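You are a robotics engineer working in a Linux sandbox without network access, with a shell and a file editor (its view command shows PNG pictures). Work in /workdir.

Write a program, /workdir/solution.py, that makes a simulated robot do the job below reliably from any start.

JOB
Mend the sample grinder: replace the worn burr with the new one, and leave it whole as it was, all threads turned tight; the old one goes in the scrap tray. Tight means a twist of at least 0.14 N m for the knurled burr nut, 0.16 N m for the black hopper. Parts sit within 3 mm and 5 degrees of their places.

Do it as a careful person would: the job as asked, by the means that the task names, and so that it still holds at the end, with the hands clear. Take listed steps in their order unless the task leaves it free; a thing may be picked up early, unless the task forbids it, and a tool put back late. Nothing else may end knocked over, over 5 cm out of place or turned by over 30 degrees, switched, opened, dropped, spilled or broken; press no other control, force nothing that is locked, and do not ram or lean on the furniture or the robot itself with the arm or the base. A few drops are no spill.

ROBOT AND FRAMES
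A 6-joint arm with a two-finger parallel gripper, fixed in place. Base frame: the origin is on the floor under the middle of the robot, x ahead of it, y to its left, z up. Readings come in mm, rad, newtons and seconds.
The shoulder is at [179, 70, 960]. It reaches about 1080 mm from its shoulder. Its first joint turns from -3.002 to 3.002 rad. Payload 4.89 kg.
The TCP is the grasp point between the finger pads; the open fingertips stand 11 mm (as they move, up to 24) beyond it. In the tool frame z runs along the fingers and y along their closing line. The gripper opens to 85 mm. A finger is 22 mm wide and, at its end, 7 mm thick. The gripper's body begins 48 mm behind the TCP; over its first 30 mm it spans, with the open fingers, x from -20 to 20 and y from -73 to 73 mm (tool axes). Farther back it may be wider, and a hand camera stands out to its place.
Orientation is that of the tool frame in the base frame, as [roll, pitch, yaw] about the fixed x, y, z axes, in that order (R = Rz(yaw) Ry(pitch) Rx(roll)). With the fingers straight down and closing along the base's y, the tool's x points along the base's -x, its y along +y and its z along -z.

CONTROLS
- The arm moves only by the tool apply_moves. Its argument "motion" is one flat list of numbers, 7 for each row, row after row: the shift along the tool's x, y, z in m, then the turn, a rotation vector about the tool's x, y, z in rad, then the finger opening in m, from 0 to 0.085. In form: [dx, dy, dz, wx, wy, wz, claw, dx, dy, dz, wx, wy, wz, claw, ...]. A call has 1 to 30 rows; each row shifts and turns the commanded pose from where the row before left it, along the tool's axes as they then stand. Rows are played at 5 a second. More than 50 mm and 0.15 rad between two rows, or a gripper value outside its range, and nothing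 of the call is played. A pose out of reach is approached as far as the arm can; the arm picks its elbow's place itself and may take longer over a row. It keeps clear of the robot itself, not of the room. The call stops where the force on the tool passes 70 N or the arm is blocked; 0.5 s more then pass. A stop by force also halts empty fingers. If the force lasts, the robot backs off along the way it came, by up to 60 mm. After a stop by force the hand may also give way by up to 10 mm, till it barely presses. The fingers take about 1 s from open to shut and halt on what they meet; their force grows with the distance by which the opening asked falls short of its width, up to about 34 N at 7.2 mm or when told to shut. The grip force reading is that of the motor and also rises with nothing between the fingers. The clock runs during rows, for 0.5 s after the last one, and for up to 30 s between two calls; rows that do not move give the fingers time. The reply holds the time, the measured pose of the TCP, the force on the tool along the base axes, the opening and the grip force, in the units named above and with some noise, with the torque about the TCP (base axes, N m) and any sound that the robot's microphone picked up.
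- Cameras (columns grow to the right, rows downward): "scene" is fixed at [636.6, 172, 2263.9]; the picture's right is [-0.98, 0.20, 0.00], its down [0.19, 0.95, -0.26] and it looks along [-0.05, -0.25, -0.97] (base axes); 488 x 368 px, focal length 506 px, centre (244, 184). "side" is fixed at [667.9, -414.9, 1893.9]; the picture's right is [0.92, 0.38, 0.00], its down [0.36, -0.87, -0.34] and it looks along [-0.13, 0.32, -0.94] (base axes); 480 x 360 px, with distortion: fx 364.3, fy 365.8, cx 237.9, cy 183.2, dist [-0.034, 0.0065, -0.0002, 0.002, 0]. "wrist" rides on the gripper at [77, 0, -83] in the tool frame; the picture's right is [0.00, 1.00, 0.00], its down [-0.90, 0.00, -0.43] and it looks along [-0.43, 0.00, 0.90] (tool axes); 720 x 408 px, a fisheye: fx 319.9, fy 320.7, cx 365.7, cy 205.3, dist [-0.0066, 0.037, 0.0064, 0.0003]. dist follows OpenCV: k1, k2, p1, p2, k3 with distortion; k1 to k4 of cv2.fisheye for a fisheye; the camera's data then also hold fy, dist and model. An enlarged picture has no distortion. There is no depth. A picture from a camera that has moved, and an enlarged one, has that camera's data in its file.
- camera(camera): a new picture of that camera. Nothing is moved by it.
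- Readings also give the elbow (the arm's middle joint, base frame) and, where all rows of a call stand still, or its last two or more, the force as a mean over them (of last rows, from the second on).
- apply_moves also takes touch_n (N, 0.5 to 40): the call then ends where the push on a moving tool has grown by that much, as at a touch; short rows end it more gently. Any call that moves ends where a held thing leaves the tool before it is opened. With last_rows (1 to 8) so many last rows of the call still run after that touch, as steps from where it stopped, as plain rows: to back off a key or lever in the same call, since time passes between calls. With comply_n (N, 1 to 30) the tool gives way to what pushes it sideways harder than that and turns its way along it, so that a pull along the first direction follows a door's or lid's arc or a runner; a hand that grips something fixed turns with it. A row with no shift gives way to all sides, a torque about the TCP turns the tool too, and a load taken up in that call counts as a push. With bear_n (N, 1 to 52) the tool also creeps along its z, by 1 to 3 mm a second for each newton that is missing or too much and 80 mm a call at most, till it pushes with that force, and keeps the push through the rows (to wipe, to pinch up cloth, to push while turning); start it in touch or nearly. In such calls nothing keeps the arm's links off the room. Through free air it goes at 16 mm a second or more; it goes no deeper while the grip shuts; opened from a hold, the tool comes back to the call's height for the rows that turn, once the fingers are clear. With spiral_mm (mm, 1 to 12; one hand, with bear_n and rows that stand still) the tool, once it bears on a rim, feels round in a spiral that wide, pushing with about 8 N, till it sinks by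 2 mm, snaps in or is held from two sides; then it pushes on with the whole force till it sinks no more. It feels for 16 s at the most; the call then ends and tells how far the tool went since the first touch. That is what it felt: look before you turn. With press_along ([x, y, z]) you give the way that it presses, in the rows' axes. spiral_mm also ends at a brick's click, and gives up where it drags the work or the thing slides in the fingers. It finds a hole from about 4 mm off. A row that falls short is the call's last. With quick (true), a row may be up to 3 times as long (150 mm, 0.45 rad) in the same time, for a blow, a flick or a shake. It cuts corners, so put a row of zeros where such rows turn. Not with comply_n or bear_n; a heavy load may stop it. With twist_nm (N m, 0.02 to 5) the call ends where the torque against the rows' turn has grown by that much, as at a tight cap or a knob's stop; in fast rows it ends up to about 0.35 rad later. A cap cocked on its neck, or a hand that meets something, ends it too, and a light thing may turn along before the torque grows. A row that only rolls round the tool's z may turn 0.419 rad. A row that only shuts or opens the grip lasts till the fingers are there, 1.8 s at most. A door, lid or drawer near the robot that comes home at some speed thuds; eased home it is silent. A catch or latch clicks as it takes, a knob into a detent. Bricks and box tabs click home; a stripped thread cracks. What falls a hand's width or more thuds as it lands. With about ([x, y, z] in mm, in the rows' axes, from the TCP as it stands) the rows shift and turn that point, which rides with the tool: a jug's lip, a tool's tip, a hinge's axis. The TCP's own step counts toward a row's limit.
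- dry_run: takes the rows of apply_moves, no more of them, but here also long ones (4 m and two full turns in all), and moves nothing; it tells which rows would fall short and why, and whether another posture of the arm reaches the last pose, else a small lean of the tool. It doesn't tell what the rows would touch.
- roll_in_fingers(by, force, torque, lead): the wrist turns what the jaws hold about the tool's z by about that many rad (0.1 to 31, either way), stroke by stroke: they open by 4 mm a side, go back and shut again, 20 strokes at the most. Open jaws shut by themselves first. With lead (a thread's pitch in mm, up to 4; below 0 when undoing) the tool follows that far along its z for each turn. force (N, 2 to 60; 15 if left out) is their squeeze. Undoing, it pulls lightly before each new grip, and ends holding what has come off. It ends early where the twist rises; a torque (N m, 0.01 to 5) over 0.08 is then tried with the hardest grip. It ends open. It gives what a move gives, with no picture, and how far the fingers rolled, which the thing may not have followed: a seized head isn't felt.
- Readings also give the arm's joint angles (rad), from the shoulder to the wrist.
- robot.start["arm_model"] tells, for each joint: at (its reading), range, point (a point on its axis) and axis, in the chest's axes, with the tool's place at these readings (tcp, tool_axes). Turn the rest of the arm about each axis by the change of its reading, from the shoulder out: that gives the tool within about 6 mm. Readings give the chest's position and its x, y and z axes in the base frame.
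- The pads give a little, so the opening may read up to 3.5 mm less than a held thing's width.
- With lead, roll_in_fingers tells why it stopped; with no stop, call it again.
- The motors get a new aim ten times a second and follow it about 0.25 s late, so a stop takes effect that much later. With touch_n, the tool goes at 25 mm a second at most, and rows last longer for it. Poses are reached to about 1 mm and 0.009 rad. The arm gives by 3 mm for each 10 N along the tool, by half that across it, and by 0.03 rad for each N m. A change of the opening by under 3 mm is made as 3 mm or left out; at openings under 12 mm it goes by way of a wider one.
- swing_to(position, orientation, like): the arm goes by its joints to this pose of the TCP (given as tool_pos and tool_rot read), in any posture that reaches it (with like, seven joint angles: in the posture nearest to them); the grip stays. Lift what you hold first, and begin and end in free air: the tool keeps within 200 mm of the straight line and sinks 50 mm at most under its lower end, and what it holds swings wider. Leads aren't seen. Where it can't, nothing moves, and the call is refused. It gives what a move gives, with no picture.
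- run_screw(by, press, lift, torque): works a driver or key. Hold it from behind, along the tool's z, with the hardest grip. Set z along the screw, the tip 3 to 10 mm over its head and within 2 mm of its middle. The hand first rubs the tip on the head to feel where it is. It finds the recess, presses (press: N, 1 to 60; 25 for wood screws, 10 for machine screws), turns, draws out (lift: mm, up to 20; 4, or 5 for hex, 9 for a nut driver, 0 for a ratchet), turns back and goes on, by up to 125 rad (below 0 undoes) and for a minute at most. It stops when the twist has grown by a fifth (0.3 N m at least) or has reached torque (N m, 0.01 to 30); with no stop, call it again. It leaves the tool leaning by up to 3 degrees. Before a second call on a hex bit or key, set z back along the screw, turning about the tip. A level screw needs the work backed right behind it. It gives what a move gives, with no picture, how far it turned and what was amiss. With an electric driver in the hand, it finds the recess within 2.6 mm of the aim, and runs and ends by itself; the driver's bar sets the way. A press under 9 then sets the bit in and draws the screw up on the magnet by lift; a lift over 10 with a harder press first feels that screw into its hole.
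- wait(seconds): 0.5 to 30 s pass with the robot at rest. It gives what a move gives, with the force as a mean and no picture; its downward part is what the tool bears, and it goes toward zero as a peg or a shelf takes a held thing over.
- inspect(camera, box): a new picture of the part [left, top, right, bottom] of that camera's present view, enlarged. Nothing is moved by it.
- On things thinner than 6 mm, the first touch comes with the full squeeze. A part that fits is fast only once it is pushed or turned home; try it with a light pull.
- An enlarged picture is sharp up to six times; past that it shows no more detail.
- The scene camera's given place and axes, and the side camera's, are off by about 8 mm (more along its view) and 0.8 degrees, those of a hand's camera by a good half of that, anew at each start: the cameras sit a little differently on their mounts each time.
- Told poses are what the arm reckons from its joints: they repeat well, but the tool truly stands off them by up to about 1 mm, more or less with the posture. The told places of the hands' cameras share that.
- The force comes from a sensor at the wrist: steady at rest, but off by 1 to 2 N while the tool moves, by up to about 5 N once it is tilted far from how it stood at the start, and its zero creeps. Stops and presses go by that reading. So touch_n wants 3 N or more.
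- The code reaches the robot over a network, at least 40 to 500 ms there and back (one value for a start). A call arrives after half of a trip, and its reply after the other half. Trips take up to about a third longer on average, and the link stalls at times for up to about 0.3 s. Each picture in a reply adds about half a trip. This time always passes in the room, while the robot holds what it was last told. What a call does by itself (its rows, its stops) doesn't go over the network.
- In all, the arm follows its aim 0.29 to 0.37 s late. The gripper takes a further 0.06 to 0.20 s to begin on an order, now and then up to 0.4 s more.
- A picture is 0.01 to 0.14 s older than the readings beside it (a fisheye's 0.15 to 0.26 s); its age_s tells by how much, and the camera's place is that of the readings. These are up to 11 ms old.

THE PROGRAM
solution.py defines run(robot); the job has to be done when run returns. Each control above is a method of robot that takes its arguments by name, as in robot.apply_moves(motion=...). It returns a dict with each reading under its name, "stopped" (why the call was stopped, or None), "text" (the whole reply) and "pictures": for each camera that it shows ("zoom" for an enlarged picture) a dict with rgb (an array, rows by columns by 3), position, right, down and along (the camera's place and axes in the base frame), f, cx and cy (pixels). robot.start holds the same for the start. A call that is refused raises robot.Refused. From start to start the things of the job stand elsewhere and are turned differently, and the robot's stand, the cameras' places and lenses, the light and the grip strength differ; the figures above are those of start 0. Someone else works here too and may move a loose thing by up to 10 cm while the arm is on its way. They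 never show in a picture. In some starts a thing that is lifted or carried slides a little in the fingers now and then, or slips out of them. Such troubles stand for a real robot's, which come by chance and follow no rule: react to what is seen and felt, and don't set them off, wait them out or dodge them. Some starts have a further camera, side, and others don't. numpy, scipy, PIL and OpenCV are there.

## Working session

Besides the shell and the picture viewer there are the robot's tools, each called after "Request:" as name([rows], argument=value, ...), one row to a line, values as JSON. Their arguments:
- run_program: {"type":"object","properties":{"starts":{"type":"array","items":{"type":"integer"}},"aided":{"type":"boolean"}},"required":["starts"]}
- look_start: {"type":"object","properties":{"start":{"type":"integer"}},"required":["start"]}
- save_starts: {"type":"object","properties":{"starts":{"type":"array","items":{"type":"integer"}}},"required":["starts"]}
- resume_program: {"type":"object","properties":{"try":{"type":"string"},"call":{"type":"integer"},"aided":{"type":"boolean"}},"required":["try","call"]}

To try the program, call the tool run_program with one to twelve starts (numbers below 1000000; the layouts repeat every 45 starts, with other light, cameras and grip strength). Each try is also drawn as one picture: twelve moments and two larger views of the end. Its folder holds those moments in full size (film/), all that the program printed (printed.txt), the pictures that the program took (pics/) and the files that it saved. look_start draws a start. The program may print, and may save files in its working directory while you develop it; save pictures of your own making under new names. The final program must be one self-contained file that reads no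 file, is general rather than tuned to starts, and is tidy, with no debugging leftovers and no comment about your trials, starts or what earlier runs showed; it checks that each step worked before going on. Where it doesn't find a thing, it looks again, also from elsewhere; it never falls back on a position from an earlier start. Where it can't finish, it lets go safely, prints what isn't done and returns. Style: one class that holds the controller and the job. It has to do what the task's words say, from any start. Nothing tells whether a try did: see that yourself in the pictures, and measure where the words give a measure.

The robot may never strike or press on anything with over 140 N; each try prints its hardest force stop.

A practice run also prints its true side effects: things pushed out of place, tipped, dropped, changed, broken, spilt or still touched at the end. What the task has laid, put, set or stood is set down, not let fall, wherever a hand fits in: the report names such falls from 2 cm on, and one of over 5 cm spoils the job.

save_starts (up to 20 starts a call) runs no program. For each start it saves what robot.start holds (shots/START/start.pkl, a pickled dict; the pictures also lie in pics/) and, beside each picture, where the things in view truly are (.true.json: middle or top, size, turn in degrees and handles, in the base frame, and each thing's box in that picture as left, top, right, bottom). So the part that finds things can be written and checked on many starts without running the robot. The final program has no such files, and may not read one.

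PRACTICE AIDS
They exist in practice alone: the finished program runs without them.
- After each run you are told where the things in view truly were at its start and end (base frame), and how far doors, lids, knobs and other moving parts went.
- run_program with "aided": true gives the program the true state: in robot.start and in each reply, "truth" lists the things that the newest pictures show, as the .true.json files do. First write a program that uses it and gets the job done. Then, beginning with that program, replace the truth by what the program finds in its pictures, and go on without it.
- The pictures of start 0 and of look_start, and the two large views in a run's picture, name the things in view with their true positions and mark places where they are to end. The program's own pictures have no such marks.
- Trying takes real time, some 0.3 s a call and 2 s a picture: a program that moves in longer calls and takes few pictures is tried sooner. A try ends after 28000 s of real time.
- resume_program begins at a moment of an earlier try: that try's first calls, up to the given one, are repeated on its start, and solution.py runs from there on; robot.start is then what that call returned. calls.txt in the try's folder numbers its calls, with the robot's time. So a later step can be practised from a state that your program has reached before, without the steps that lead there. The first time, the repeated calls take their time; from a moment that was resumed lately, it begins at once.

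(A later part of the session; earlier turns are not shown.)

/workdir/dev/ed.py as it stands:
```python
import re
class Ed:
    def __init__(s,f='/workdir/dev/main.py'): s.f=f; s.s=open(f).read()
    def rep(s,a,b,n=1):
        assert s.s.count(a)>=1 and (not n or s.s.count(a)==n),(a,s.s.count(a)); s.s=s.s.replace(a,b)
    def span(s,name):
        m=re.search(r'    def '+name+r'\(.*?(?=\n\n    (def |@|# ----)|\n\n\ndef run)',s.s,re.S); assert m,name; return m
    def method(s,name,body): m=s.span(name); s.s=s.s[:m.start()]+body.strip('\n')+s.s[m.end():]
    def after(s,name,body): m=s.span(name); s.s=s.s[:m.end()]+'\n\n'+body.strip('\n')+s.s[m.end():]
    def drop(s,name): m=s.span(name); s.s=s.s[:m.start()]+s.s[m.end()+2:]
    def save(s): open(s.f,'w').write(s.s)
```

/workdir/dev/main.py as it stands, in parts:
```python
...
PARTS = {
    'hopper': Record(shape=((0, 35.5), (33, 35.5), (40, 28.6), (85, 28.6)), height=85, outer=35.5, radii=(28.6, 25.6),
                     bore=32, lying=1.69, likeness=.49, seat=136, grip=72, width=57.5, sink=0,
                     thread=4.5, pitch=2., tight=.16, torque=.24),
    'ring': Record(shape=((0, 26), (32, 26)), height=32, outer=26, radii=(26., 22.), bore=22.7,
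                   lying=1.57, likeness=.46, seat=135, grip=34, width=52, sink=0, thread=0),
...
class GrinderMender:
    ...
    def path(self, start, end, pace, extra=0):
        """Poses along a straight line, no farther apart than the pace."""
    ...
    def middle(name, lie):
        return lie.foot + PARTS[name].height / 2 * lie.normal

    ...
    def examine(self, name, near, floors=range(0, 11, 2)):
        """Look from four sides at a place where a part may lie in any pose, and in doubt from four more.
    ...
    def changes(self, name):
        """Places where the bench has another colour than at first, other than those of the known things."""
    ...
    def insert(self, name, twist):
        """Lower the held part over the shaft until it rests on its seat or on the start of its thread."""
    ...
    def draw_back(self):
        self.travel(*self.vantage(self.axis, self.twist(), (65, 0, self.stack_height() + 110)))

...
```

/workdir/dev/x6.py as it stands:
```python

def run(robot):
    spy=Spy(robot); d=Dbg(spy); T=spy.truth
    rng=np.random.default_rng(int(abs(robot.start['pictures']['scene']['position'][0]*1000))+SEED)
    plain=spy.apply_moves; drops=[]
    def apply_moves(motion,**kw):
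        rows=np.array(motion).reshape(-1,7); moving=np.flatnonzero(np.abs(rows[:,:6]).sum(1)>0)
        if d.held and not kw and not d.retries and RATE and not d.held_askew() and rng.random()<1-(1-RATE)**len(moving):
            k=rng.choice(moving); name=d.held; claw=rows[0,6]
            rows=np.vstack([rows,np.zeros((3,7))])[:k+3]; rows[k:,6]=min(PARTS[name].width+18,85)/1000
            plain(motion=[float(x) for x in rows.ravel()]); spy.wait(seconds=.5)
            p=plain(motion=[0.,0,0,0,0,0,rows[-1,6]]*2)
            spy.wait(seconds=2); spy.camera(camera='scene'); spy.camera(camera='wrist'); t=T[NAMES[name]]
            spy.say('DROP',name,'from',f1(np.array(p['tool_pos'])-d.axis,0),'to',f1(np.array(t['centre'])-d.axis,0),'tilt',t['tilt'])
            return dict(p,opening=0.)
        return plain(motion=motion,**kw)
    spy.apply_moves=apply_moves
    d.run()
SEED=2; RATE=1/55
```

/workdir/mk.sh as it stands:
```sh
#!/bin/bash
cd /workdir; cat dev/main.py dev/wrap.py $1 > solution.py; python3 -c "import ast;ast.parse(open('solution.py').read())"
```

```bash
cd /workdir && python3 - <<'E'
import sys; sys.path.insert(0,'dev')
from ed import Ed
e=Ed()
e.rep("lie = self.examine(name, self.axis, range(132, 183, 3))","lie = self.examine(name, self.axis, range(141 if 'burr' in name else 132, 183, 3))")
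e.rep("""            upright = (abs(lie.normal[2]) if name == 'nut' else lie.normal[2]) > .97
            if not upright or np.hypot(*(lie.foot - self.axis)[:2]) > 4:
""","""            if lie.normal[2] < .97 or np.hypot(*(lie.foot - self.axis)[:2]) > 4:
""")
e.rep("height = max(self.middle(name, lie)[2] - PARTS[name].height / 2 - self.bench, PARTS[name].seat)","height = max(lie.foot[2] - self.bench, PARTS[name].seat)")
e.rep("np.linalg.norm(self.aim[0] - position) > 4:","np.linalg.norm(self.aim[0] - position) > 11:")
e.rep("folded + 3000 * failed","folded + 6000 * failed")
e.save()
E
grep -n "no longer where" -B6 runs/039_start182/log.txt | cut -c1-170 | head -20; grep -n "does not go on" -B9 runs/039_start183/log.txt | cut -c1-170 | grep -v "!" | head -40
```

```text
141- 258  516.2    m nut r=0.89 q=0.96 c=(670.0 -246.8 1091.4) n=(0.0 0.0) err(-0.0 0.2 -0.1) truetilt 0 (0.05 0.80)True
142- 258  516.2 < look_at_grinder axis (669.9 -246.8 910.3)
143- 258  516.2 > pick ring
144- 258  516.2 > find_loose ring
145- 261  520.2    m ring r=0.97 q=1.00 c=(815.0 -127.1 941.7) n=(0.0 0.0) err(1.0 -0.1 -0.3) truetilt 0 (0.68 -0.19)True
146- 265  526.8    m ring r=0.17 q=0.53 c=(819.6 -116.8 941.9) n=(0.0 0.0) err(19.6 -42.8 -0.1) truetilt 0 (0.01 0.00)False
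147: 265  526.8 ! pick InterruptedError('the ring is no longer where it was')
148: 265  526.8 ! fit InterruptedError('the ring is no longer where it was')
175- 306  596.8    m nut r=0.79 q=0.99 c=(566.6 -241.7 1128.3) n=(0.2 0.2) err(-1.4 -0.7 0.8) truetilt 0 (0.08 0.80)True
176- 306  596.8 < look_in_hand True foot (0.4 0.1 25.8) n (-0.0 -0.2)
177- 306  596.8 > insert nut (1.2)
178- 308  601.1    ~ {'touch_n': 4.0} stopped in row 4: touch p (567.6 -242.0 1113.6) F (-0.6 -0.8 -0.5) op 20.0
179- 309  602.3    ~ {'touch_n': 4.0} stopped in row 3: touch p (567.5 -242.1 1113.6) F (-0.7 -0.8 -0.5) op 20.0
180- 310  608.0    ~ {'bear_n': 8, 'spiral_mm': 3} the tool went since the first touch: [0.3, -0.1, -0.4] | stopped in row 4: it sank and bears again, or is held from two
181- 311  609.1    ~ {'touch_n': 4.0} stopped in row 3: touch p (567.8 -242.1 1113.1) F (-0.5 -1.0 -0.7) op 20.0
182- 312  616.3    ~ {'bear_n': 8, 'spiral_mm': 5} the tool went since the first touch: [-0.2, -0.2, -0.6] | stopped in row 4: it sank and bears again, or is held from tw
183- 313  617.4    ~ {'touch_n': 4.0} stopped in row 3: touch p (567.4 -242.3 1112.7) F (-0.6 -0.7 -0.9) op 20.0
--
256- 443  875.8    m ring r=0.89 q=0.98 c=(566.1 -241.6 1148.9) n=(-0.1 0.1) err(-0.8 0.4 0.9) truetilt 0 (0.80 -0.09)True
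257- 443  875.8 < look_in_hand True foot (0.5 -0.5 34.2) n (0.3 -0.2)
258- 443  875.8 > insert ring (-0.8)
259- 445  883.9    ~ {'touch_n': 4.0} stopped in row 21: touch p (567.9 -242.8 1084.3) F (-1.3 -0.8 -1.6) op 51.3
260- 446  885.1    ~ {'touch_n': 4.0} stopped in row 3: touch p (567.9 -242.8 1084.3) F (-1.2 -1.0 -1.4) op 51.3
261- 447  902.5    ~ {'bear_n': 8, 'spiral_mm': 3} the tool went since the first touch: [-0.6, 1.0, -0.1] p (567.3 -241.5 1084.0) F (5.4 -5.7 6.8) op 50.8
262- 448  903.7    ~ {'touch_n': 4.0} stopped in row 3: touch p (567.2 -241.4 1083.6) F (4.2 -3.9 -0.8) op 50.8
263- 449  909.6    ~ {'bear_n': 8, 'spiral_mm': 5} the tool went since the first touch: [1.5, -0.8, 0.2] | stopped in row 4: it sank and bears again, or is held from two 
264- 450  910.7    ~ {'touch_n': 4.0} stopped in row 3: touch p (568.8 -241.9 1083.8) F (-0.8 -1.1 -1.2) op 50.8
```

```bash
cd /workdir && sed -n '140,215p' runs/039_start183/log.txt | grep -vE "m hopper|^.{12}!|clear_hand|torque| roll " | cut -c1-150; echo ...; sed -n '232,290p' runs/039_start183/log.txt | grep -vE "m hopper|^.{12}!|clear_hand|torque| roll |~" | cut -c1-150
```

```text
 237  458.5 < look_at_grinder axis (567.1 -241.4 910.5)
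 237  458.5 > pick new burr
 237  458.5 > find_loose new burr
 240  461.6    m new burr r=0.87 q=1.00 c=(437.7 -292.7 930.1) n=(0.0 0.0) err(-0.3 -0.7 -3.9) truetilt 0 (-0.17 -0.23)True
 244  469.5    m new burr r=0.92 q=1.00 c=(438.0 -291.5 932.6) n=(0.0 0.0) err(-0.0 0.5 -1.4) truetilt 0 (-0.28 -0.36)True
 254  484.9 DROP new burr from (-141 -76 105) to (-132 -56 12) tilt 0
 254  484.9 > lose new burr (426.5 -317.2 1015.5)
 257  489.2 > fit new burr
 257  489.2 > pick new burr
 257  489.2 > find_loose new burr
 260  494.3    m nut r=0.64 q=1.00 c=(431.8 -294.5 952.1) n=(0.0 0.0) err(32.8 -89.5 27.6) truetilt 0 (-0.18 -0.26)False
 261  494.3    m new burr r=0.92 q=1.00 c=(435.6 -297.0 930.1) n=(0.0 0.0) err(0.6 -0.0 -3.9) truetilt 0 (-0.18 -0.26)True
 269  512.9    lie new burr score 0.79 c=(434.0 -296.5 922.5) n=(0.00 0.00 1.00) tilt 0 err (-1.0 0.5 0.5) truetilt 0 yaw 65.0
 274  541.0    m new burr r=0.92 q=1.00 c=(436.1 -296.4 932.2) n=(0.0 0.0) err(1.1 0.6 -1.8) truetilt 0 (-0.28 -0.35)True
 279  554.7 > look_in_hand
 280  554.7    m new burr r=0.78 q=0.99 c=(567.4 -241.0 1136.8) n=(1.3 1.0) err(-0.8 -0.3 1.8) truetilt 0 (-0.17 -0.24)True
 281  554.7    m new burr r=0.73 q=0.97 c=(567.5 -241.0 1136.8) n=(1.3 0.9) err(-0.8 -0.2 0.8) truetilt 0 (-0.18 -0.25)True
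 281  554.7 < look_in_hand True foot (0.2 0.0 25.0) n (-1.5 0.3)
 281  554.7 > insert new burr (1.2)
 283  560.4    ~ {'touch_n': 4.0} stopped in row 11: touch p (566.6 -242.3 1096.9) F (-0.2 -1.2 -2.6) op 33.7
 284  563.2    ~ {'touch_n': 4.0} stopped in row 10: touch p (566.7 -242.2 1079.0) F (-0.2 -0.6 -0.6) op 33.7
 284  563.2 < insert foot-axis (-0.1 -0.5 143.5) F (-0.2 -0.6 -0.6) aimerr (0.1 0.1 -0.0)
 289  568.9    m new burr r=0.77 q=0.97 c=(568.1 -241.1 1074.9) n=(0.0 0.0) err(0.1 -0.1 -2.1) truetilt 0 (-0.16 -0.21)True
 289  568.9 > fit nut
 289  568.9 > look_at_grinder
 292  570.8    m neck r=0.91 q=0.99 c=(567.3 -242.4 1058.2) n=(0.0 0.0) vs axis(0.2 -1.0 1.1) (-0.16 -0.21)True
 292  570.8 < look_at_grinder axis (567.4 -242.3 910.5)
 292  570.8 > pick nut
 292  570.8 > find_loose nut
 295  575.0    m nut r=0.89 q=0.97 c=(399.0 -205.1 925.1) n=(0.0 0.0) err(0.0 -0.1 0.6) truetilt 0 (0.06 0.82)True
 299  583.1    m nut r=0.85 q=0.98 c=(398.4 -205.4 925.8) n=(0.0 0.0) err(-0.6 -0.4 1.3) truetilt 0 (-0.28 0.07)True
 304  596.8 > look_in_hand
 305  596.8    m nut r=0.81 q=0.98 c=(566.5 -241.7 1128.5) n=(0.3 0.3) err(-1.5 -0.7 1.0) truetilt 0 (0.09 0.81)True
 306  596.8    m nut r=0.79 q=0.99 c=(566.6 -241.7 1128.3) n=(0.2 0.2) err(-1.4 -0.7 0.8) truetilt 0 (0.08 0.80)True
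 306  596.8 < look_in_hand True foot (0.4 0.1 25.8) n (-0.0 -0.2)
 306  596.8 > insert nut (1.2)
 308  601.1    ~ {'touch_n': 4.0} stopped in row 4: touch p (567.6 -242.0 1113.6) F (-0.6 -0.8 -0.5) op 20.0
 309  602.3    ~ {'touch_n': 4.0} stopped in row 3: touch p (567.5 -242.1 1113.6) F (-0.7 -0.8 -0.5) op 20.0
 310  608.0    ~ {'bear_n': 8, 'spiral_mm': 3} the tool went since the first touch: [0.3, -0.1, -0.4] | stopped in row 4: it sank and bears again, or 
 311  609.1    ~ {'touch_n': 4.0} stopped in row 3: touch p (567.8 -242.1 1113.1) F (-0.5 -1.0 -0.7) op 20.0
 312  616.3    ~ {'bear_n': 8, 'spiral_mm': 5} the tool went since the first touch: [-0.2, -0.2, -0.6] | stopped in row 4: it sank and bears again, or
 313  617.4    ~ {'touch_n': 4.0} stopped in row 3: touch p (567.4 -242.3 1112.7) F (-0.6 -0.7 -0.9) op 20.0
 314  618.5    ~ {} stopped in row 2: the held thing left the tool p (567.9 -242.5 1138.9) F (-0.4 -0.6 -1.5) op 11.7
 314  618.5 > lose nut (567.9 -242.5 1138.9)
 317  621.1 > fit nut
 317  621.1 > search_grinder nut
 319  624.3    m nut r=0.62 q=0.96 c=(567.5 -242.5 1100.0) n=(0.0 0.0) err(-0.5 -0.5 0.5) truetilt 0 (0.07 0.73)True
 320  624.3    m nut r=0.76 q=0.97 c=(567.5 -242.4 1100.0) n=(0.0 0.0) err(-0.5 -0.4 0.5) truetilt 0 (0.07 0.74)True
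 322  628.4    m nut r=0.66 q=0.97 c=(567.7 -242.0 1099.3) n=(0.0 0.0) err(-0.3 0.0 -0.2) truetilt 0 (0.06 0.82)True
 323  628.4    m nut r=0.73 q=0.95 c=(567.7 -241.9 1099.6) n=(0.0 0.0) err(-0.3 0.1 0.1) truetilt 0 (0.07 0.84)True
 323  628.4 > look_at_grinder (-2.8)
 326  634.1    m nut r=0.82 q=0.95 c=(568.2 -242.0 1099.4) n=(0.0 0.0) err(0.2 0.0 -0.1) truetilt 0 (0.06 0.81)True
 326  634.1 < look_at_grinder axis (567.5 -241.8 910.5)
 329  641.8 > unscrew nut
 331  648.5    ~ {'touch_n': 5.0} stopped in row 3: touch p (567.7 -241.8 1111.3) F (-0.4 -0.5 -1.2) op 20.9
 339  664.2 > look_in_hand
 340  664.2    m nut r=0.75 q=0.96 c=(567.4 -241.9 1126.6) n=(-0.3 -0.1) err(-0.6 0.2 0.1) truetilt 0 (0.13 1.00)True
 341  664.2    m nut r=0.76 q=0.98 c=(567.4 -242.0 1126.8) n=(-0.4 -0.2) err(-0.5 0.1 0.3) truetilt 0 (0.13 0.98)True
 341  664.2 < look_in_hand True foot (0.3 -0.0 26.1) n (-0.1 0.4)
 341  664.2 > insert nut (2.7)
 343  668.4    ~ {'touch_n': 4.0} stopped in row 4: touch p (567.1 -241.0 1114.9) F (0.0 -1.1 -0.2) op 20.0
 344  669.5    ~ {'touch_n': 4.0} stopped in row 3: touch p (567.1 -241.0 1114.9) F (-0.2 -1.0 -0.2) op 20.0
 345  677.8    ~ {'bear_n': 8, 'spiral_mm': 3} the tool went since the first touch: [1.1, -1.2, -3.7] | stopped in row 4: it sank and bears again, or 
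 346  679.0    ~ {'touch_n': 4.0} stopped in row 3: touch p (567.9 -242.1 1111.0) F (-0.6 -0.7 -0.8) op 20.0
 346  679.0 < insert foot-axis (0.6 -0.5 174.4) F (-0.6 -0.7 -0.8) aimerr (0.0 0.0 0.0)
 346  679.0 > screw_on nut
...
 400  790.7    m nut r=0.77 q=0.90 c=(567.6 -242.4 1091.6) n=(0.0 0.0) err(-0.4 -0.4 0.1) truetilt 0 (0.10 0.86)True
 400  790.7 > fit ring
 400  790.7 > look_at_grinder
 403  792.6    m nut r=0.85 q=0.93 c=(567.2 -242.0 1092.6) n=(0.0 0.0) err(-0.8 -0.0 1.1) truetilt 0 (-0.09 0.75)True
 403  792.6 < look_at_grinder axis (567.2 -242.0 910.5)
 403  792.6 > pick ring
 403  792.6 > find_loose ring
 406  796.8    m ring r=0.97 q=1.00 c=(435.3 -109.3 942.9) n=(0.0 0.0) err(-0.7 0.7 0.9) truetilt 0 (0.69 -0.18)True
 410  803.6    m ring r=0.95 q=0.99 c=(435.0 -109.6 942.9) n=(0.0 0.0) err(-1.0 0.4 0.9) truetilt 0 (0.64 -0.19)True
 420  819.7 DROP ring from (-115 114 143) to (-127 136 16) tilt 0
 420  819.7 > lose ring (452.3 -127.6 1053.2)
 423  823.9 > fit ring
 423  823.9 > pick ring
 423  823.9 > find_loose ring
 426  827.8    m ring r=0.97 q=1.00 c=(439.8 -105.7 943.0) n=(0.0 0.0) err(-0.2 0.3 1.0) truetilt 0 (0.64 -0.19)True
 434  845.4    lie ring score 1.08 c=(438.6 -105.7 926.5) n=(0.00 0.00 1.00) tilt 0 err (-1.4 0.3 0.5) truetilt 0 yaw -165.0
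 436  861.6    m ring r=0.97 q=1.00 c=(439.3 -105.4 942.7) n=(0.0 0.0) err(-0.7 0.6 0.7) truetilt 0 (0.85 -0.10)True
 441  875.8 > look_in_hand
 442  875.8    m ring r=0.90 q=0.98 c=(566.1 -241.6 1149.0) n=(-0.1 0.2) err(-0.8 0.3 1.0) truetilt 0 (0.80 -0.09)True
 443  875.8    m ring r=0.89 q=0.98 c=(566.1 -241.6 1148.9) n=(-0.1 0.1) err(-0.8 0.4 0.9) truetilt 0 (0.80 -0.09)True
 443  875.8 < look_in_hand True foot (0.5 -0.5 34.2) n (0.3 -0.2)
 443  875.8 > insert ring (-0.8)
 452  912.5 > fit ring
 452  912.5 > look_at_grinder
 455  914.8    m nut r=0.89 q=0.95 c=(567.4 -241.8 1092.2) n=(0.0 0.0) err(-0.6 0.2 0.7) truetilt 0 (0.05 0.79)True
 455  914.8 < look_at_grinder axis (567.4 -241.8 910.5)
 456  917.3 > look_in_hand
 457  917.3    m ring r=0.91 q=0.98 c=(567.9 -241.7 1144.9) n=(0.6 -0.1) err(-1.3 1.3 0.9) truetilt 1 (0.81 -0.08)True
 458  917.3    m ring r=0.91 q=0.98 c=(567.9 -241.8 1144.9) n=(0.6 -0.1) err(-1.3 1.2 0.9) truetilt 1 (0.82 -0.09)True
 458  917.3 < look_in_hand True foot (0.2 -0.8 37.6) n (0.1 0.4)
 458  917.3 > insert ring (-0.7)
 460  925.6 < insert foot-axis (0.0 -0.3 135.4) F (-0.8 -1.7 -1.1) aimerr (0.0 -0.2 0.2)
 464  930.3    m ring r=0.97 q=0.99 c=(567.7 -241.8 1077.9) n=(0.0 0.2) err(-0.3 0.2 0.9) truetilt 0 (0.91 -0.10)True
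 464  930.3 > fit hopper
 464  930.3 > look_at_grinder
 467  932.2    m nut r=0.90 q=0.85 c=(567.3 -241.4 1094.1) n=(0.0 0.0) err(-0.7 0.6 2.6) truetilt 0 (0.05 0.78)True
 467  932.2 < look_at_grinder axis (567.3 -241.6 910.5)
 467  932.2 > pick hopper
 467  932.2 > find_loose hopper
 477  955.4 > look_in_hand
```

```bash
cd /workdir && cp dev/main.py dev/main_v12.py; sed -i 's/^SEED=2; RATE=1\/55/SEED=3; RATE=1\/60/' dev/x6.py; ./mk.sh dev/x6.py; awk 'length>120' dev/main.py
```

```text
(no output)
```

Request:
run_program(starts=[184,185,186,187,188,189,190,191,192,193], aided=true)

```text
start 184: the program ran to its end; ended at 1123 s after 550 calls; force stops 0; side effects: sg ring was dropped, not set down; sg hopper was dropped, not set down; picture: runs/040_start184/film.png
truly, at the start (base frame, mm): sample grinder middle [741.0, -339.0, 999.0], turned 162.0 degrees; new burr middle [575.0, -129.0, 922.0], turned -115.0 degrees; red cutting ring middle [734.0, -361.0, 1061.0], turned 162.0 degrees; knurled burr nut middle [734.0, -361.0, 1084.0], turned 162.0 degrees; black hopper middle [734.0, -361.0, 1088.0], turned 162.0 degrees; worn burr middle [734.0, -361.0, 1065.0], turned 162.0 degrees; scrap top [925.0, -235.0, 914.0], turned -179.0 degrees
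truly, at the end (base frame, mm): sample grinder middle [741.0, -339.0, 999.0], turned 162.0 degrees; new burr middle [734.0, -361.0, 1065.0], turned -124.0 degrees; red cutting ring middle [734.0, -360.0, 1061.0], turned 141.0 degrees; knurled burr nut middle [734.0, -361.0, 1084.0], turned -90.0 degrees; black hopper middle [734.0, -361.0, 1089.0], turned -19.0 degrees; worn burr middle [924.0, -235.0, 926.0], turned 142.0 degrees; scrap top [925.0, -235.0, 914.0], turned -179.0 degrees; grinder leaflet middle [754.0, -570.0, 1043.0], turned 178.0 degrees; scrap tray middle [925.0, -235.0, 921.0], turned -179.0 degrees
truly, parts that move: top sink unit drawer slides from 0 (shut) to 475 (open) mm: 0 at the start, 0 to 0 on the way, 0 at the end; second sink unit drawer slides from 0 (shut) to 475 (open) mm: 0 at the start, 0 to 0 on the way, 0 at the end
Setback: the hopper slipped out of the fingers.
Setback: the ring slipped out of the fingers.
Setback: the nut slipped out of the fingers.
Setback: the hopper slipped out of the fingers.
The grinder is mended.

start 185: the program ran to its end; ended at 650 s after 341 calls; force stops 0; side effects: none; picture: runs/040_start185/film.png
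truly, at the start (base frame, mm): sample grinder middle [700.0, -310.0, 999.0], turned 173.0 degrees; new burr middle [538.0, -330.0, 922.0], turned -41.0 degrees; red cutting ring middle [697.0, -332.0, 1061.0], turned 173.0 degrees; knurled burr nut middle [697.0, -332.0, 1084.0], turned 173.0 degrees; black hopper middle [697.0, -332.0, 1088.0], turned 173.0 degrees; worn burr middle [697.0, -332.0, 1065.0], turned 173.0 degrees; scrap top [854.0, -300.0, 914.0], turned 173.0 degrees
truly, at the end (base frame, mm): sample grinder middle [700.0, -310.0, 999.0], turned 173.0 degrees; new burr middle [698.0, -332.0, 1065.0], turned -33.0 degrees; red cutting ring middle [698.0, -332.0, 1061.0], turned 105.0 degrees; knurled burr nut middle [697.0, -332.0, 1084.0], turned 154.0 degrees; black hopper middle [697.0, -332.0, 1089.0], turned 25.0 degrees; worn burr middle [854.0, -303.0, 926.0], turned 61.0 degrees; scrap top [854.0, -300.0, 914.0], turned 173.0 degrees; grinder leaflet middle [715.0, -567.0, 1043.0], turned 170.0 degrees; scrap tray middle [854.0, -300.0, 921.0], turned 173.0 degrees
truly, parts that move: top sink unit drawer slides from 0 (shut) to 475 (open) mm: 0 at the start, 0 to 0 on the way, 0 at the end; second sink unit drawer slides from 0 (shut) to 475 (open) mm: 0 at the start, 0 to 0 on the way, 0 at the end
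The grinder is mended.

start 186: the program ran to its end; ended at 1114 s after 523 calls; force stops 0; side effects: none; picture: runs/040_start186/film.png
truly, at the start (base frame, mm): sample grinder middle [630.0, -262.0, 999.0], turned -136.0 degrees; new burr middle [644.0, -75.0, 922.0], turned -118.0 degrees; red cutting ring middle [646.0, -278.0, 1061.0], turned -136.0 degrees; knurled burr nut middle [646.0, -278.0, 1084.0], turned -136.0 degrees; black hopper middle [646.0, -278.0, 1088.0], turned -136.0 degrees; worn burr middle [646.0, -278.0, 1065.0], turned -136.0 degrees; scrap top [866.0, -239.0, 914.0], turned 155.0 degrees
truly, at the end (base frame, mm): sample grinder middle [630.0, -262.0, 999.0], turned -136.0 degrees; new burr middle [646.0, -278.0, 1065.0], turned -129.0 degrees; red cutting ring middle [646.0, -278.0, 1061.0], turned 61.0 degrees; knurled burr nut middle [646.0, -278.0, 1084.0], turned -115.0 degrees; black hopper middle [646.0, -278.0, 1089.0], turned -73.0 degrees; worn burr middle [866.0, -238.0, 926.0], turned -177.0 degrees; scrap top [866.0, -239.0, 914.0], turned 155.0 degrees; grinder leaflet middle [700.0, -507.0, 1043.0], turned -173.0 degrees; scrap tray middle [866.0, -239.0, 921.0], turned 155.0 degrees
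truly, parts that move: top sink unit drawer slides from 0 (shut) to 475 (open) mm: 0 at the start, 0 to 0 on the way, 0 at the end; second sink unit drawer slides from 0 (shut) to 475 (open) mm: 0 at the start, 0 to 0 on the way, 0 at the end
Setback: the hopper slipped out of the fingers.
Setback: the hopper could not be laid down.
Setback: the ring slipped out of the fingers.
Setback: the ring slipped out of the fingers.
Setback: the new burr slipped out of the fingers.
Setback: the hopper slipped out of the fingers.
The grinder is mended.

start 187: the program ran to its end; ended at 5279 s after 1424 calls; force stops 0; side effects: none; picture: runs/040_start187/film.png
truly, at the start (base frame, mm): sample grinder middle [650.0, -340.0, 999.0], turned 177.0 degrees; new burr middle [648.0, -166.0, 922.0], turned -175.0 degrees; red cutting ring middle [649.0, -363.0, 1061.0], turned 177.0 degrees; knurled burr nut middle [649.0, -363.0, 1084.0], turned 177.0 degrees; black hopper middle [649.0, -363.0, 1088.0], turned 177.0 degrees; worn burr middle [649.0, -363.0, 1065.0], turned 177.0 degrees; scrap top [759.0, -165.0, 914.0], turned -150.0 degrees
truly, at the end (base frame, mm): sample grinder middle [649.0, -341.0, 999.0], turned -179.0 degrees; new burr middle [648.0, -166.0, 922.0], turned -175.0 degrees; red cutting ring middle [820.0, -271.0, 926.0], turned -170.0 degrees; knurled burr nut middle [481.0, -327.0, 917.0], turned 126.0 degrees; black hopper middle [531.0, -206.0, 952.0], turned -61.0 degrees; worn burr middle [544.0, -343.0, 922.0], turned -122.0 degrees; scrap top [759.0, -165.0, 914.0], turned -150.0 degrees; grinder leaflet middle [642.0, -558.0, 1043.0], turned 177.0 degrees; scrap tray middle [759.0, -165.0, 921.0], turned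 -150.0 degrees
truly, parts that move: top sink unit drawer slides from 0 (shut) to 475 (open) mm: 0 at the start, 0 to 0 on the way, 0 at the end; second sink unit drawer slides from 0 (shut) to 475 (open) mm: 0 at the start, 0 to 0 on the way, 0 at the end; third sink unit drawer slides from 0 (shut) to 475 (open) mm: 0 at the start, 0 to 0 on the way, 0 at the end
Setback: the hopper slipped out of the fingers.
Setback: the worn burr slipped out of the fingers.
Setback: the worn burr was not found on the bench.
Setback: the fingers did not get hold of the worn burr.
Setback: the worn burr was not found on the bench.
Setback: the worn burr was not found on the bench.
Setback: the worn burr is no longer where it was.
Giving up: a step failed again and again. Not done: put the worn burr in the tray, fit the new burr, fit the nut, fit the ring, fit the hopper, check the tray, draw back.

start 188: the program ran to its end; ended at 1468 s after 640 calls; force stops 0; side effects: sg ring was dropped, not set down; sg hopper was dropped, not set down; picture: runs/040_start188/film.png
truly, at the start (base frame, mm): sample grinder middle [579.0, -315.0, 999.0], turned 149.0 degrees; new burr middle [447.0, -169.0, 922.0], turned -106.0 degrees; red cutting ring middle [567.0, -334.0, 1061.0], turned 149.0 degrees; knurled burr nut middle [567.0, -334.0, 1084.0], turned 149.0 degrees; black hopper middle [567.0, -334.0, 1088.0], turned 149.0 degrees; scrap top [813.0, -287.0, 914.0], turned 159.0 degrees
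truly, at the end (base frame, mm): sample grinder middle [578.0, -314.0, 999.0], turned 152.0 degrees; new burr middle [568.0, -334.0, 1065.0], turned -108.0 degrees; red cutting ring middle [567.0, -335.0, 1061.0], turned -85.0 degrees; knurled burr nut middle [568.0, -334.0, 1084.0], turned 92.0 degrees; black hopper middle [568.0, -334.0, 1089.0], turned -16.0 degrees; worn burr middle [813.0, -287.0, 926.0], turned 117.0 degrees; scrap top [813.0, -286.0, 914.0], turned 159.0 degrees; grinder leaflet middle [670.0, -619.0, 1043.0], turned 178.0 degrees; scrap tray middle [813.0, -286.0, 921.0], turned 159.0 degrees
truly, parts that move: top sink unit drawer slides from 0 (shut) to 475 (open) mm: 0 at the start, 0 to 0 on the way, 0 at the end; second sink unit drawer slides from 0 (shut) to 475 (open) mm: 0 at the start, 0 to 0 on the way, 0 at the end
Setback: the hopper slipped out of the fingers.
Setback: the ring slipped out of the fingers.
Setback: the ring slipped out of the fingers.
Setback: the hopper slipped out of the fingers.
The grinder is mended.

start 189: the program ran to its end; ended at 759 s after 318 calls; force stops 0; side effects: sg worn was dropped, not set down; picture: runs/040_start189/film.png
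truly, at the start (base frame, mm): sample grinder middle [782.0, -317.0, 999.0], turned -174.0 degrees; new burr middle [454.0, -386.0, 922.0], turned 140.0 degrees; red cutting ring middle [785.0, -339.0, 1061.0], turned -174.0 degrees; knurled burr nut middle [785.0, -339.0, 1084.0], turned -174.0 degrees; black hopper middle [785.0, -339.0, 1088.0], turned -174.0 degrees; worn burr middle [785.0, -339.0, 1065.0], turned -174.0 degrees; scrap top [602.0, -249.0, 914.0], turned 150.0 degrees
truly, at the end (base frame, mm): sample grinder middle [782.0, -317.0, 999.0], turned -174.0 degrees; new burr middle [454.0, -386.0, 922.0], turned 140.0 degrees; red cutting ring middle [557.0, -363.0, 926.0], turned 167.0 degrees; knurled burr nut middle [628.0, -363.0, 917.0], turned 156.0 degrees; black hopper middle [629.0, -446.0, 952.0], turned 40.0 degrees; worn burr middle [674.0, -402.0, 922.0], turned -138.0 degrees; scrap top [602.0, -249.0, 914.0], turned 150.0 degrees; grinder leaflet middle [664.0, -605.0, 1043.0], turned -176.0 degrees; scrap tray middle [602.0, -249.0, 921.0], turned 150.0 degrees; top sink unit drawer middle [846.0, -372.0, 777.0], slid to 0.0 (shut 0.0, open 475.0)
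truly, parts that move: top sink unit drawer slides from 0 (shut) to 475 (open) mm: 0 at the start, 0 to 0 on the way, 0 at the end; second sink unit drawer slides from 0 (shut) to 475 (open) mm: 0 at the start, 0 to 0 on the way, 0 at the end
Setback: the ring slipped out of the fingers.
Setback: the worn burr slipped out of the fingers.
Setback: the worn burr is no longer where it was.
Setback: the worn burr is no longer where it was.
Setback: the worn burr is no longer where it was.
Setback: the worn burr is no longer where it was.
Setback: the worn burr is no longer where it was.
Giving up: a step failed again and again. Not done: put the worn burr in the tray, fit the new burr, fit the nut, fit the ring, fit the hopper, check the tray, draw back.

start 190: the program ran to its end; ended at 707 s after 362 calls; force stops 0; side effects: none; picture: runs/040_start190/film.png
truly, at the start (base frame, mm): sample grinder middle [749.0, -298.0, 999.0], turned 177.0 degrees; new burr middle [627.0, -246.0, 922.0], turned 57.0 degrees; red cutting ring middle [748.0, -321.0, 1061.0], turned 177.0 degrees; knurled burr nut middle [748.0, -321.0, 1084.0], turned 177.0 degrees; black hopper middle [748.0, -321.0, 1088.0], turned 177.0 degrees; worn burr middle [748.0, -321.0, 1065.0], turned 177.0 degrees; scrap top [907.0, -341.0, 914.0], turned -172.0 degrees
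truly, at the end (base frame, mm): sample grinder middle [749.0, -298.0, 999.0], turned 177.0 degrees; new burr middle [748.0, -321.0, 1065.0], turned 19.0 degrees; red cutting ring middle [748.0, -321.0, 1061.0], turned 177.0 degrees; knurled burr nut middle [748.0, -321.0, 1084.0], turned 141.0 degrees; black hopper middle [748.0, -321.0, 1089.0], turned 54.0 degrees; worn burr middle [907.0, -341.0, 926.0], turned 47.0 degrees; scrap top [907.0, -341.0, 914.0], turned -172.0 degrees; grinder leaflet middle [743.0, -584.0, 1043.0], turned 176.0 degrees; scrap tray middle [907.0, -341.0, 921.0], turned -172.0 degrees
truly, parts that move: top sink unit drawer slides from 0 (shut) to 475 (open) mm: 0 at the start, 0 to 0 on the way, 0 at the end; second sink unit drawer slides from 0 (shut) to 475 (open) mm: 0 at the start, 0 to 0 on the way, 0 at the end
Setback: the new burr is no longer where it was.
Setback: the new burr sat badly in the fingers.
The grinder is mended.

start 191: the program ran to its end; ended at 675 s after 305 calls; force stops 0; side effects: sg hopper on the floor; picture: runs/040_start191/film.png
truly, at the start (base frame, mm): sample grinder middle [775.0, -230.0, 999.0], turned 162.0 degrees; new burr middle [657.0, -141.0, 922.0], turned 82.0 degrees; red cutting ring middle [768.0, -252.0, 1061.0], turned 162.0 degrees; knurled burr nut middle [768.0, -252.0, 1084.0], turned 162.0 degrees; black hopper middle [768.0, -252.0, 1088.0], turned 162.0 degrees; worn burr middle [768.0, -252.0, 1065.0], turned 162.0 degrees; scrap top [951.0, -163.0, 914.0], turned 178.0 degrees
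truly, at the end (base frame, mm): sample grinder middle [775.0, -230.0, 999.0], turned 162.0 degrees; new burr middle [659.0, -142.0, 922.0], turned 80.0 degrees; red cutting ring middle [768.0, -252.0, 1061.0], turned 162.0 degrees; knurled burr nut middle [768.0, -252.0, 1084.0], turned 162.0 degrees; black hopper middle [1027.0, 338.0, 34.0], turned 79.0 degrees; worn burr middle [768.0, -252.0, 1065.0], turned 162.0 degrees; scrap top [951.0, -163.0, 914.0], turned 178.0 degrees; grinder leaflet middle [798.0, -483.0, 1043.0], turned 177.0 degrees; scrap tray middle [951.0, -163.0, 921.0], turned 178.0 degrees
truly, parts that move: top sink unit drawer slides from 0 (shut) to 475 (open) mm: 0 at the start, 0 to 0 on the way, 0 at the end
Setback: the hopper slipped out of the fingers.
Setback: the hopper was not found on the bench.
Setback: the hopper was not found.
Setback: the hopper was not found.
Setback: the hopper was not found.
Setback: the hopper was not found.
Giving up: a step failed again and again. Not done: take off the hopper, take off the ring, take off the nut, put the worn burr in the tray, fit the new burr, fit the nut, fit the ring, fit the hopper, check the tray, draw back.

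start 192: the program ran to its end; ended at 1618 s after 504 calls; force stops 0; side effects: none; picture: runs/040_start192/film.png
truly, at the start (base frame, mm): sample grinder middle [597.0, -367.0, 999.0], turned -179.0 degrees; new burr middle [504.0, -265.0, 922.0], turned -96.0 degrees; red cutting ring middle [598.0, -389.0, 1061.0], turned -179.0 degrees; knurled burr nut middle [598.0, -389.0, 1084.0], turned -179.0 degrees; black hopper middle [598.0, -389.0, 1088.0], turned -179.0 degrees; scrap top [775.0, -256.0, 914.0], turned 173.0 degrees
truly, at the end (base frame, mm): sample grinder middle [597.0, -367.0, 999.0], turned -179.0 degrees; new burr middle [504.0, -265.0, 922.0], turned -96.0 degrees; red cutting ring middle [12.0, 225.0, 71.0], turned -106.0 degrees; knurled burr nut middle [598.0, -389.0, 1084.0], turned -179.0 degrees; black hopper middle [777.0, -377.0, 952.0], turned 59.0 degrees; worn burr middle [598.0, -389.0, 1065.0], turned -179.0 degrees; scrap top [781.0, -255.0, 914.0], turned 172.0 degrees; grinder leaflet middle [690.0, -565.0, 1043.0], turned 180.0 degrees; scrap tray middle [781.0, -255.0, 921.0], turned 172.0 degrees
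truly, parts that move: top sink unit drawer slides from 0 (shut) to 475 (open) mm: 0 at the start, 0 to 0 on the way, 0 at the end; second sink unit drawer slides from 0 (shut) to 475 (open) mm: 0 at the start, 0 to 0 on the way, 0 at the end
Setback: the ring slipped out of the fingers.
Setback: the ring was not found on the bench.
Setback: the ring was not found.
Setback: the fingers did not get hold of the ring.
Setback: the ring was not found.
Setback: the ring was not found.
Giving up: a step failed again and again. Not done: take off the ring, take off the nut, put the worn burr in the tray, fit the new burr, fit the nut, fit the ring, fit the hopper, check the tray, draw back.

start 193: the program ran to its end; ended at 2028 s after 878 calls; force stops 0; side effects: sg hopper on the floor; picture: runs/040_start193/film.png
truly, at the start (base frame, mm): sample grinder middle [646.0, -284.0, 999.0], turned -166.0 degrees; new burr middle [531.0, -222.0, 922.0], turned 106.0 degrees; red cutting ring middle [651.0, -306.0, 1061.0], turned -166.0 degrees; knurled burr nut middle [651.0, -306.0, 1084.0], turned -166.0 degrees; black hopper middle [651.0, -306.0, 1088.0], turned -166.0 degrees; worn burr middle [651.0, -306.0, 1065.0], turned -166.0 degrees; scrap top [824.0, -273.0, 914.0], turned -174.0 degrees
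truly, at the end (base frame, mm): sample grinder middle [646.0, -284.0, 999.0], turned -166.0 degrees; new burr middle [652.0, -306.0, 1065.0], turned 108.0 degrees; red cutting ring middle [652.0, -306.0, 1061.0], turned 34.0 degrees; knurled burr nut middle [651.0, -306.0, 1084.0], turned -61.0 degrees; black hopper middle [1763.0, 124.0, 34.0], turned -171.0 degrees; worn burr middle [827.0, -273.0, 926.0], turned 87.0 degrees; scrap top [824.0, -273.0, 914.0], turned -175.0 degrees; grinder leaflet middle [699.0, -564.0, 1043.0], turned 178.0 degrees; scrap tray middle [824.0, -273.0, 921.0], turned -175.0 degrees
truly, parts that move: top sink unit drawer slides from 0 (shut) to 475 (open) mm: 0 at the start, 0 to 0 on the way, 0 at the end; second sink unit drawer slides from 0 (shut) to 475 (open) mm: 0 at the start, 0 to 0 on the way, 0 at the end
Setback: the hopper slipped out of the fingers.
Setback: the hopper could not be laid down.
Setback: the worn burr slipped out of the fingers.
Setback: the hopper slipped out of the fingers.
Setback: the hopper was not found.
Setback: the hopper was not found.
Setback: the hopper was not found.
Setback: the hopper was not found.
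Setback: the hopper was not found.
Giving up: a step failed again and again. Not done: fit the hopper, check the tray, draw back.
```

```bash
cd /workdir && ls runs | tail -15 && echo ---- && tail -60 runs/040_start187/log.txt
```

```text
039_start166
039_start180
039_start181
039_start182
039_start183
040_start184
040_start185
040_start186
040_start187
040_start188
040_start189
040_start190
040_start191
040_start192
040_start193
----
1193 4443.9    lie worn burr score 0.37 c=(691.1 -278.8 924.8) n=(-0.94 0.00 -0.34) tilt 110 err (14.1 84.2 -143.2) truetilt 0 yaw 173.0
1201 4474.3    lie worn burr score 0.33 c=(724.2 -317.0 924.8) n=(-0.17 0.92 -0.34) tilt 110 err (47.2 46.0 -143.2) truetilt 0 yaw 173.0
1201 4474.3 > wide_survey
1212 4524.5    m worn burr r=0.94 q=1.00 c=(649.1 -167.1 928.1) n=(0.0 0.0) err(-27.9 195.9 -151.9) truetilt 0 (-0.19 -0.28)False
1213 4524.5    m worn burr r=0.37 q=0.71 c=(523.8 -216.5 934.3) n=(0.0 0.0) err(-153.2 146.5 -145.7) truetilt 0 (0.04 0.02)False
1221 4546.9    lie worn burr score 0.33 c=(698.2 -193.1 930.8) n=(-0.80 -0.49 -0.34) tilt 110 err (21.2 169.9 -137.2) truetilt 0 yaw 173.0
1224 4566.6    m worn burr r=0.63 q=0.98 c=(484.8 -331.6 897.9) n=(0.0 0.0) err(-192.2 31.4 -182.1) truetilt 0 (0.09 0.86)False
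1225 4566.6    m worn burr r=0.33 q=0.70 c=(521.7 -257.6 945.5) n=(0.0 0.0) err(-155.3 105.4 -134.5) truetilt 0 (-0.11 -0.21)False
1233 4589.5    lie worn burr score 0.35 c=(473.5 -335.1 924.8) n=(-0.49 -0.80 -0.34) tilt 110 err (-203.5 27.9 -143.2) truetilt 0 yaw 173.0
1233 4589.5 > lose worn burr (648.9 -363.0 909.9)
1233 4589.5 ! find_loose InterruptedError('the worn burr was not found on the bench')
1233 4589.5 ! pick InterruptedError('the worn burr was not found on the bench')
1233 4589.5 ! discard InterruptedError('the worn burr was not found on the bench')
1233 4589.5 > clear_hand
1236 4606.4 > discard worn burr
1236 4606.4 > find_tray
1238 4613.1    . tray (1.082)
1238 4613.1 < find_tray tray (758.8 -165.2 931.9) 1.08 true [759.0, -165.0, 914.0]
1239 4613.1    m worn burr r=0.38 q=0.68 c=(734.2 -196.0 945.3) n=(0.0 0.0) err(57.2 167.0 -134.7) truetilt 0 (-0.17 -0.26)False
1247 4634.6    lie worn burr score 0.35 c=(800.5 -167.8 924.7) n=(-0.75 -0.57 -0.34) tilt 110 err (123.5 195.2 -143.3) truetilt 0 yaw 173.0
1247 4634.6 > find_tray
1249 4654.0    . tray (1.090)
1249 4654.0 < find_tray tray (758.8 -165.2 931.9) 1.09 true [759.0, -165.0, 914.0]
1249 4654.0 > search_grinder worn burr
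1251 4658.6    m worn burr r=0.19 q=0.74 c=(648.1 -365.2 1075.6) n=(0.0 0.0) err(-28.9 -2.2 -4.4) truetilt 0 (-0.15 -0.20)False
1253 4663.4    m worn burr r=0.32 q=0.63 c=(649.3 -363.2 1078.4) n=(0.0 0.0) err(-27.7 -0.2 -1.6) truetilt 0 (-0.16 -0.21)False
1263 4690.2    lie worn burr score 0.34 c=(695.6 -409.8 932.8) n=(0.09 0.94 -0.34) tilt 110 err (18.6 -46.8 -135.2) truetilt 0 yaw 173.0
1263 4690.2 > changes worn burr
1278 4736.6    m hopper r=0.53 q=0.65 c=(530.4 -205.8 995.2) n=(0.0 0.0) err(-0.6 0.2 0.7) truetilt 0 (-0.15 -0.26)True
1279 4736.6    m worn burr r=0.98 q=1.00 c=(650.1 -165.3 929.0) n=(0.0 0.0) err(-26.9 197.7 -151.0) truetilt 0 (-0.24 -0.36)True
1287 4758.5    lie worn burr score 0.29 c=(686.3 -177.8 924.8) n=(-0.84 -0.42 -0.34) tilt 110 err (9.3 185.2 -143.2) truetilt 0 yaw 173.0
1295 4790.6    lie worn burr score 0.35 c=(608.0 -275.6 924.8) n=(-0.00 -0.94 -0.34) tilt 110 err (-69.0 87.4 -143.2) truetilt 0 yaw 173.0
1305 4829.6    lie worn burr score 0.38 c=(602.5 -407.6 926.7) n=(-0.75 -0.57 -0.34) tilt 110 err (-74.5 -44.6 -141.3) truetilt 0 yaw 173.0
1313 4860.2    lie worn burr score 0.35 c=(602.5 -408.5 924.7) n=(-0.75 -0.57 -0.34) tilt 110 err (-74.5 -45.5 -143.3) truetilt 0 yaw 173.0
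1316 4884.9    m worn burr r=0.95 q=1.00 c=(648.4 -164.7 927.7) n=(0.0 0.0) err(-28.6 198.3 -152.3) truetilt 0 (-0.20 -0.29)False
1324 4906.2    lie worn burr score 0.37 c=(690.6 -275.2 924.8) n=(-0.94 0.09 -0.34) tilt 110 err (13.6 87.8 -143.2) truetilt 0 yaw 173.0
1332 4938.6    lie worn burr score 0.35 c=(690.6 -276.1 924.8) n=(-0.94 0.09 -0.34) tilt 110 err (13.6 86.9 -143.2) truetilt 0 yaw 173.0
1335 4964.8    m worn burr r=0.55 q=0.97 c=(483.4 -338.4 898.5) n=(0.0 0.0) err(-193.6 24.6 -181.5) truetilt 0 (0.11 0.95)False
1343 4987.6    lie worn burr score 0.34 c=(493.8 -233.3 925.9) n=(0.00 0.00 1.00) tilt 0 err (-183.2 129.7 -142.1) truetilt 0 yaw 173.0
1346 5005.7    m worn burr r=0.98 q=1.00 c=(649.3 -164.6 927.7) n=(0.0 0.0) err(-27.7 198.4 -152.3) truetilt 0 (-0.24 -0.36)False
1354 5027.2    lie worn burr score 0.35 c=(639.2 -324.7 928.7) n=(-0.34 0.88 -0.34) tilt 110 err (-37.8 38.3 -139.3) truetilt 0 yaw 173.0
1354 5027.2 > wide_survey
1366 5071.4    m worn burr r=0.95 q=1.00 c=(649.3 -167.0 928.4) n=(0.0 0.0) err(-27.7 196.0 -151.6) truetilt 0 (-0.19 -0.29)False
1374 5092.9    lie worn burr score 0.32 c=(694.8 -192.2 934.8) n=(-0.84 -0.42 -0.34) tilt 110 err (17.8 170.8 -133.2) truetilt 0 yaw 173.0
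1377 5112.6    m worn burr r=0.64 q=0.97 c=(485.0 -331.7 898.1) n=(0.0 0.0) err(-192.0 31.3 -181.9) truetilt 0 (0.08 0.87)False
1378 5112.6    m worn burr r=0.32 q=0.63 c=(519.7 -259.3 953.4) n=(0.0 0.0) err(-157.3 103.7 -126.6) truetilt 0 (-0.11 -0.20)False
1386 5136.0    lie worn burr score 0.34 c=(473.5 -335.1 924.8) n=(-0.49 -0.80 -0.34) tilt 110 err (-203.5 27.9 -143.2) truetilt 0 yaw 173.0
1394 5167.0    lie worn burr score 0.71 c=(676.9 -363.0 1065.9) n=(0.00 0.00 1.00) tilt 0 err (-0.1 -0.0 -2.1) truetilt 0 yaw 173.0
1394 5167.0 > turn_over worn burr
1398 5203.2 > lay_down
1403 5218.4    ~ {'touch_n': 4.0} stopped in row 14: touch p (471.4 -395.5 935.5) F (0.6 1.4 -0.5) op 32.5
1406 5224.2 > pick worn burr
1406 5224.2 > find_loose worn burr
1409 5229.7    m worn burr r=0.61 q=1.00 c=(485.9 -324.9 898.5) n=(0.0 0.0) err(16.9 74.1 -35.5) truetilt 0 (-0.02 0.55)False
1410 5229.7    m worn burr r=0.81 q=0.94 c=(469.9 -399.6 930.2) n=(0.0 0.0) err(0.9 -0.6 -3.8) truetilt 0 (0.25 0.38)True
1418 5252.9    lie worn burr score 0.95 c=(469.3 -398.8 921.9) n=(0.00 0.00 1.00) tilt 0 err (0.3 0.2 -0.1) truetilt 0 yaw -125.0
1422 5272.9    m worn burr r=0.12 q=0.71 c=(474.2 -403.2 933.4) n=(0.0 0.0) err(-69.8 -60.2 -0.6) truetilt 0 (0.02 -0.01)False
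1422 5272.9 ! pick InterruptedError('the worn burr is no longer where it was')
1422 5272.9 ! discard InterruptedError('the worn burr is no longer where it was')
1422 5272.9 > clear_hand
```

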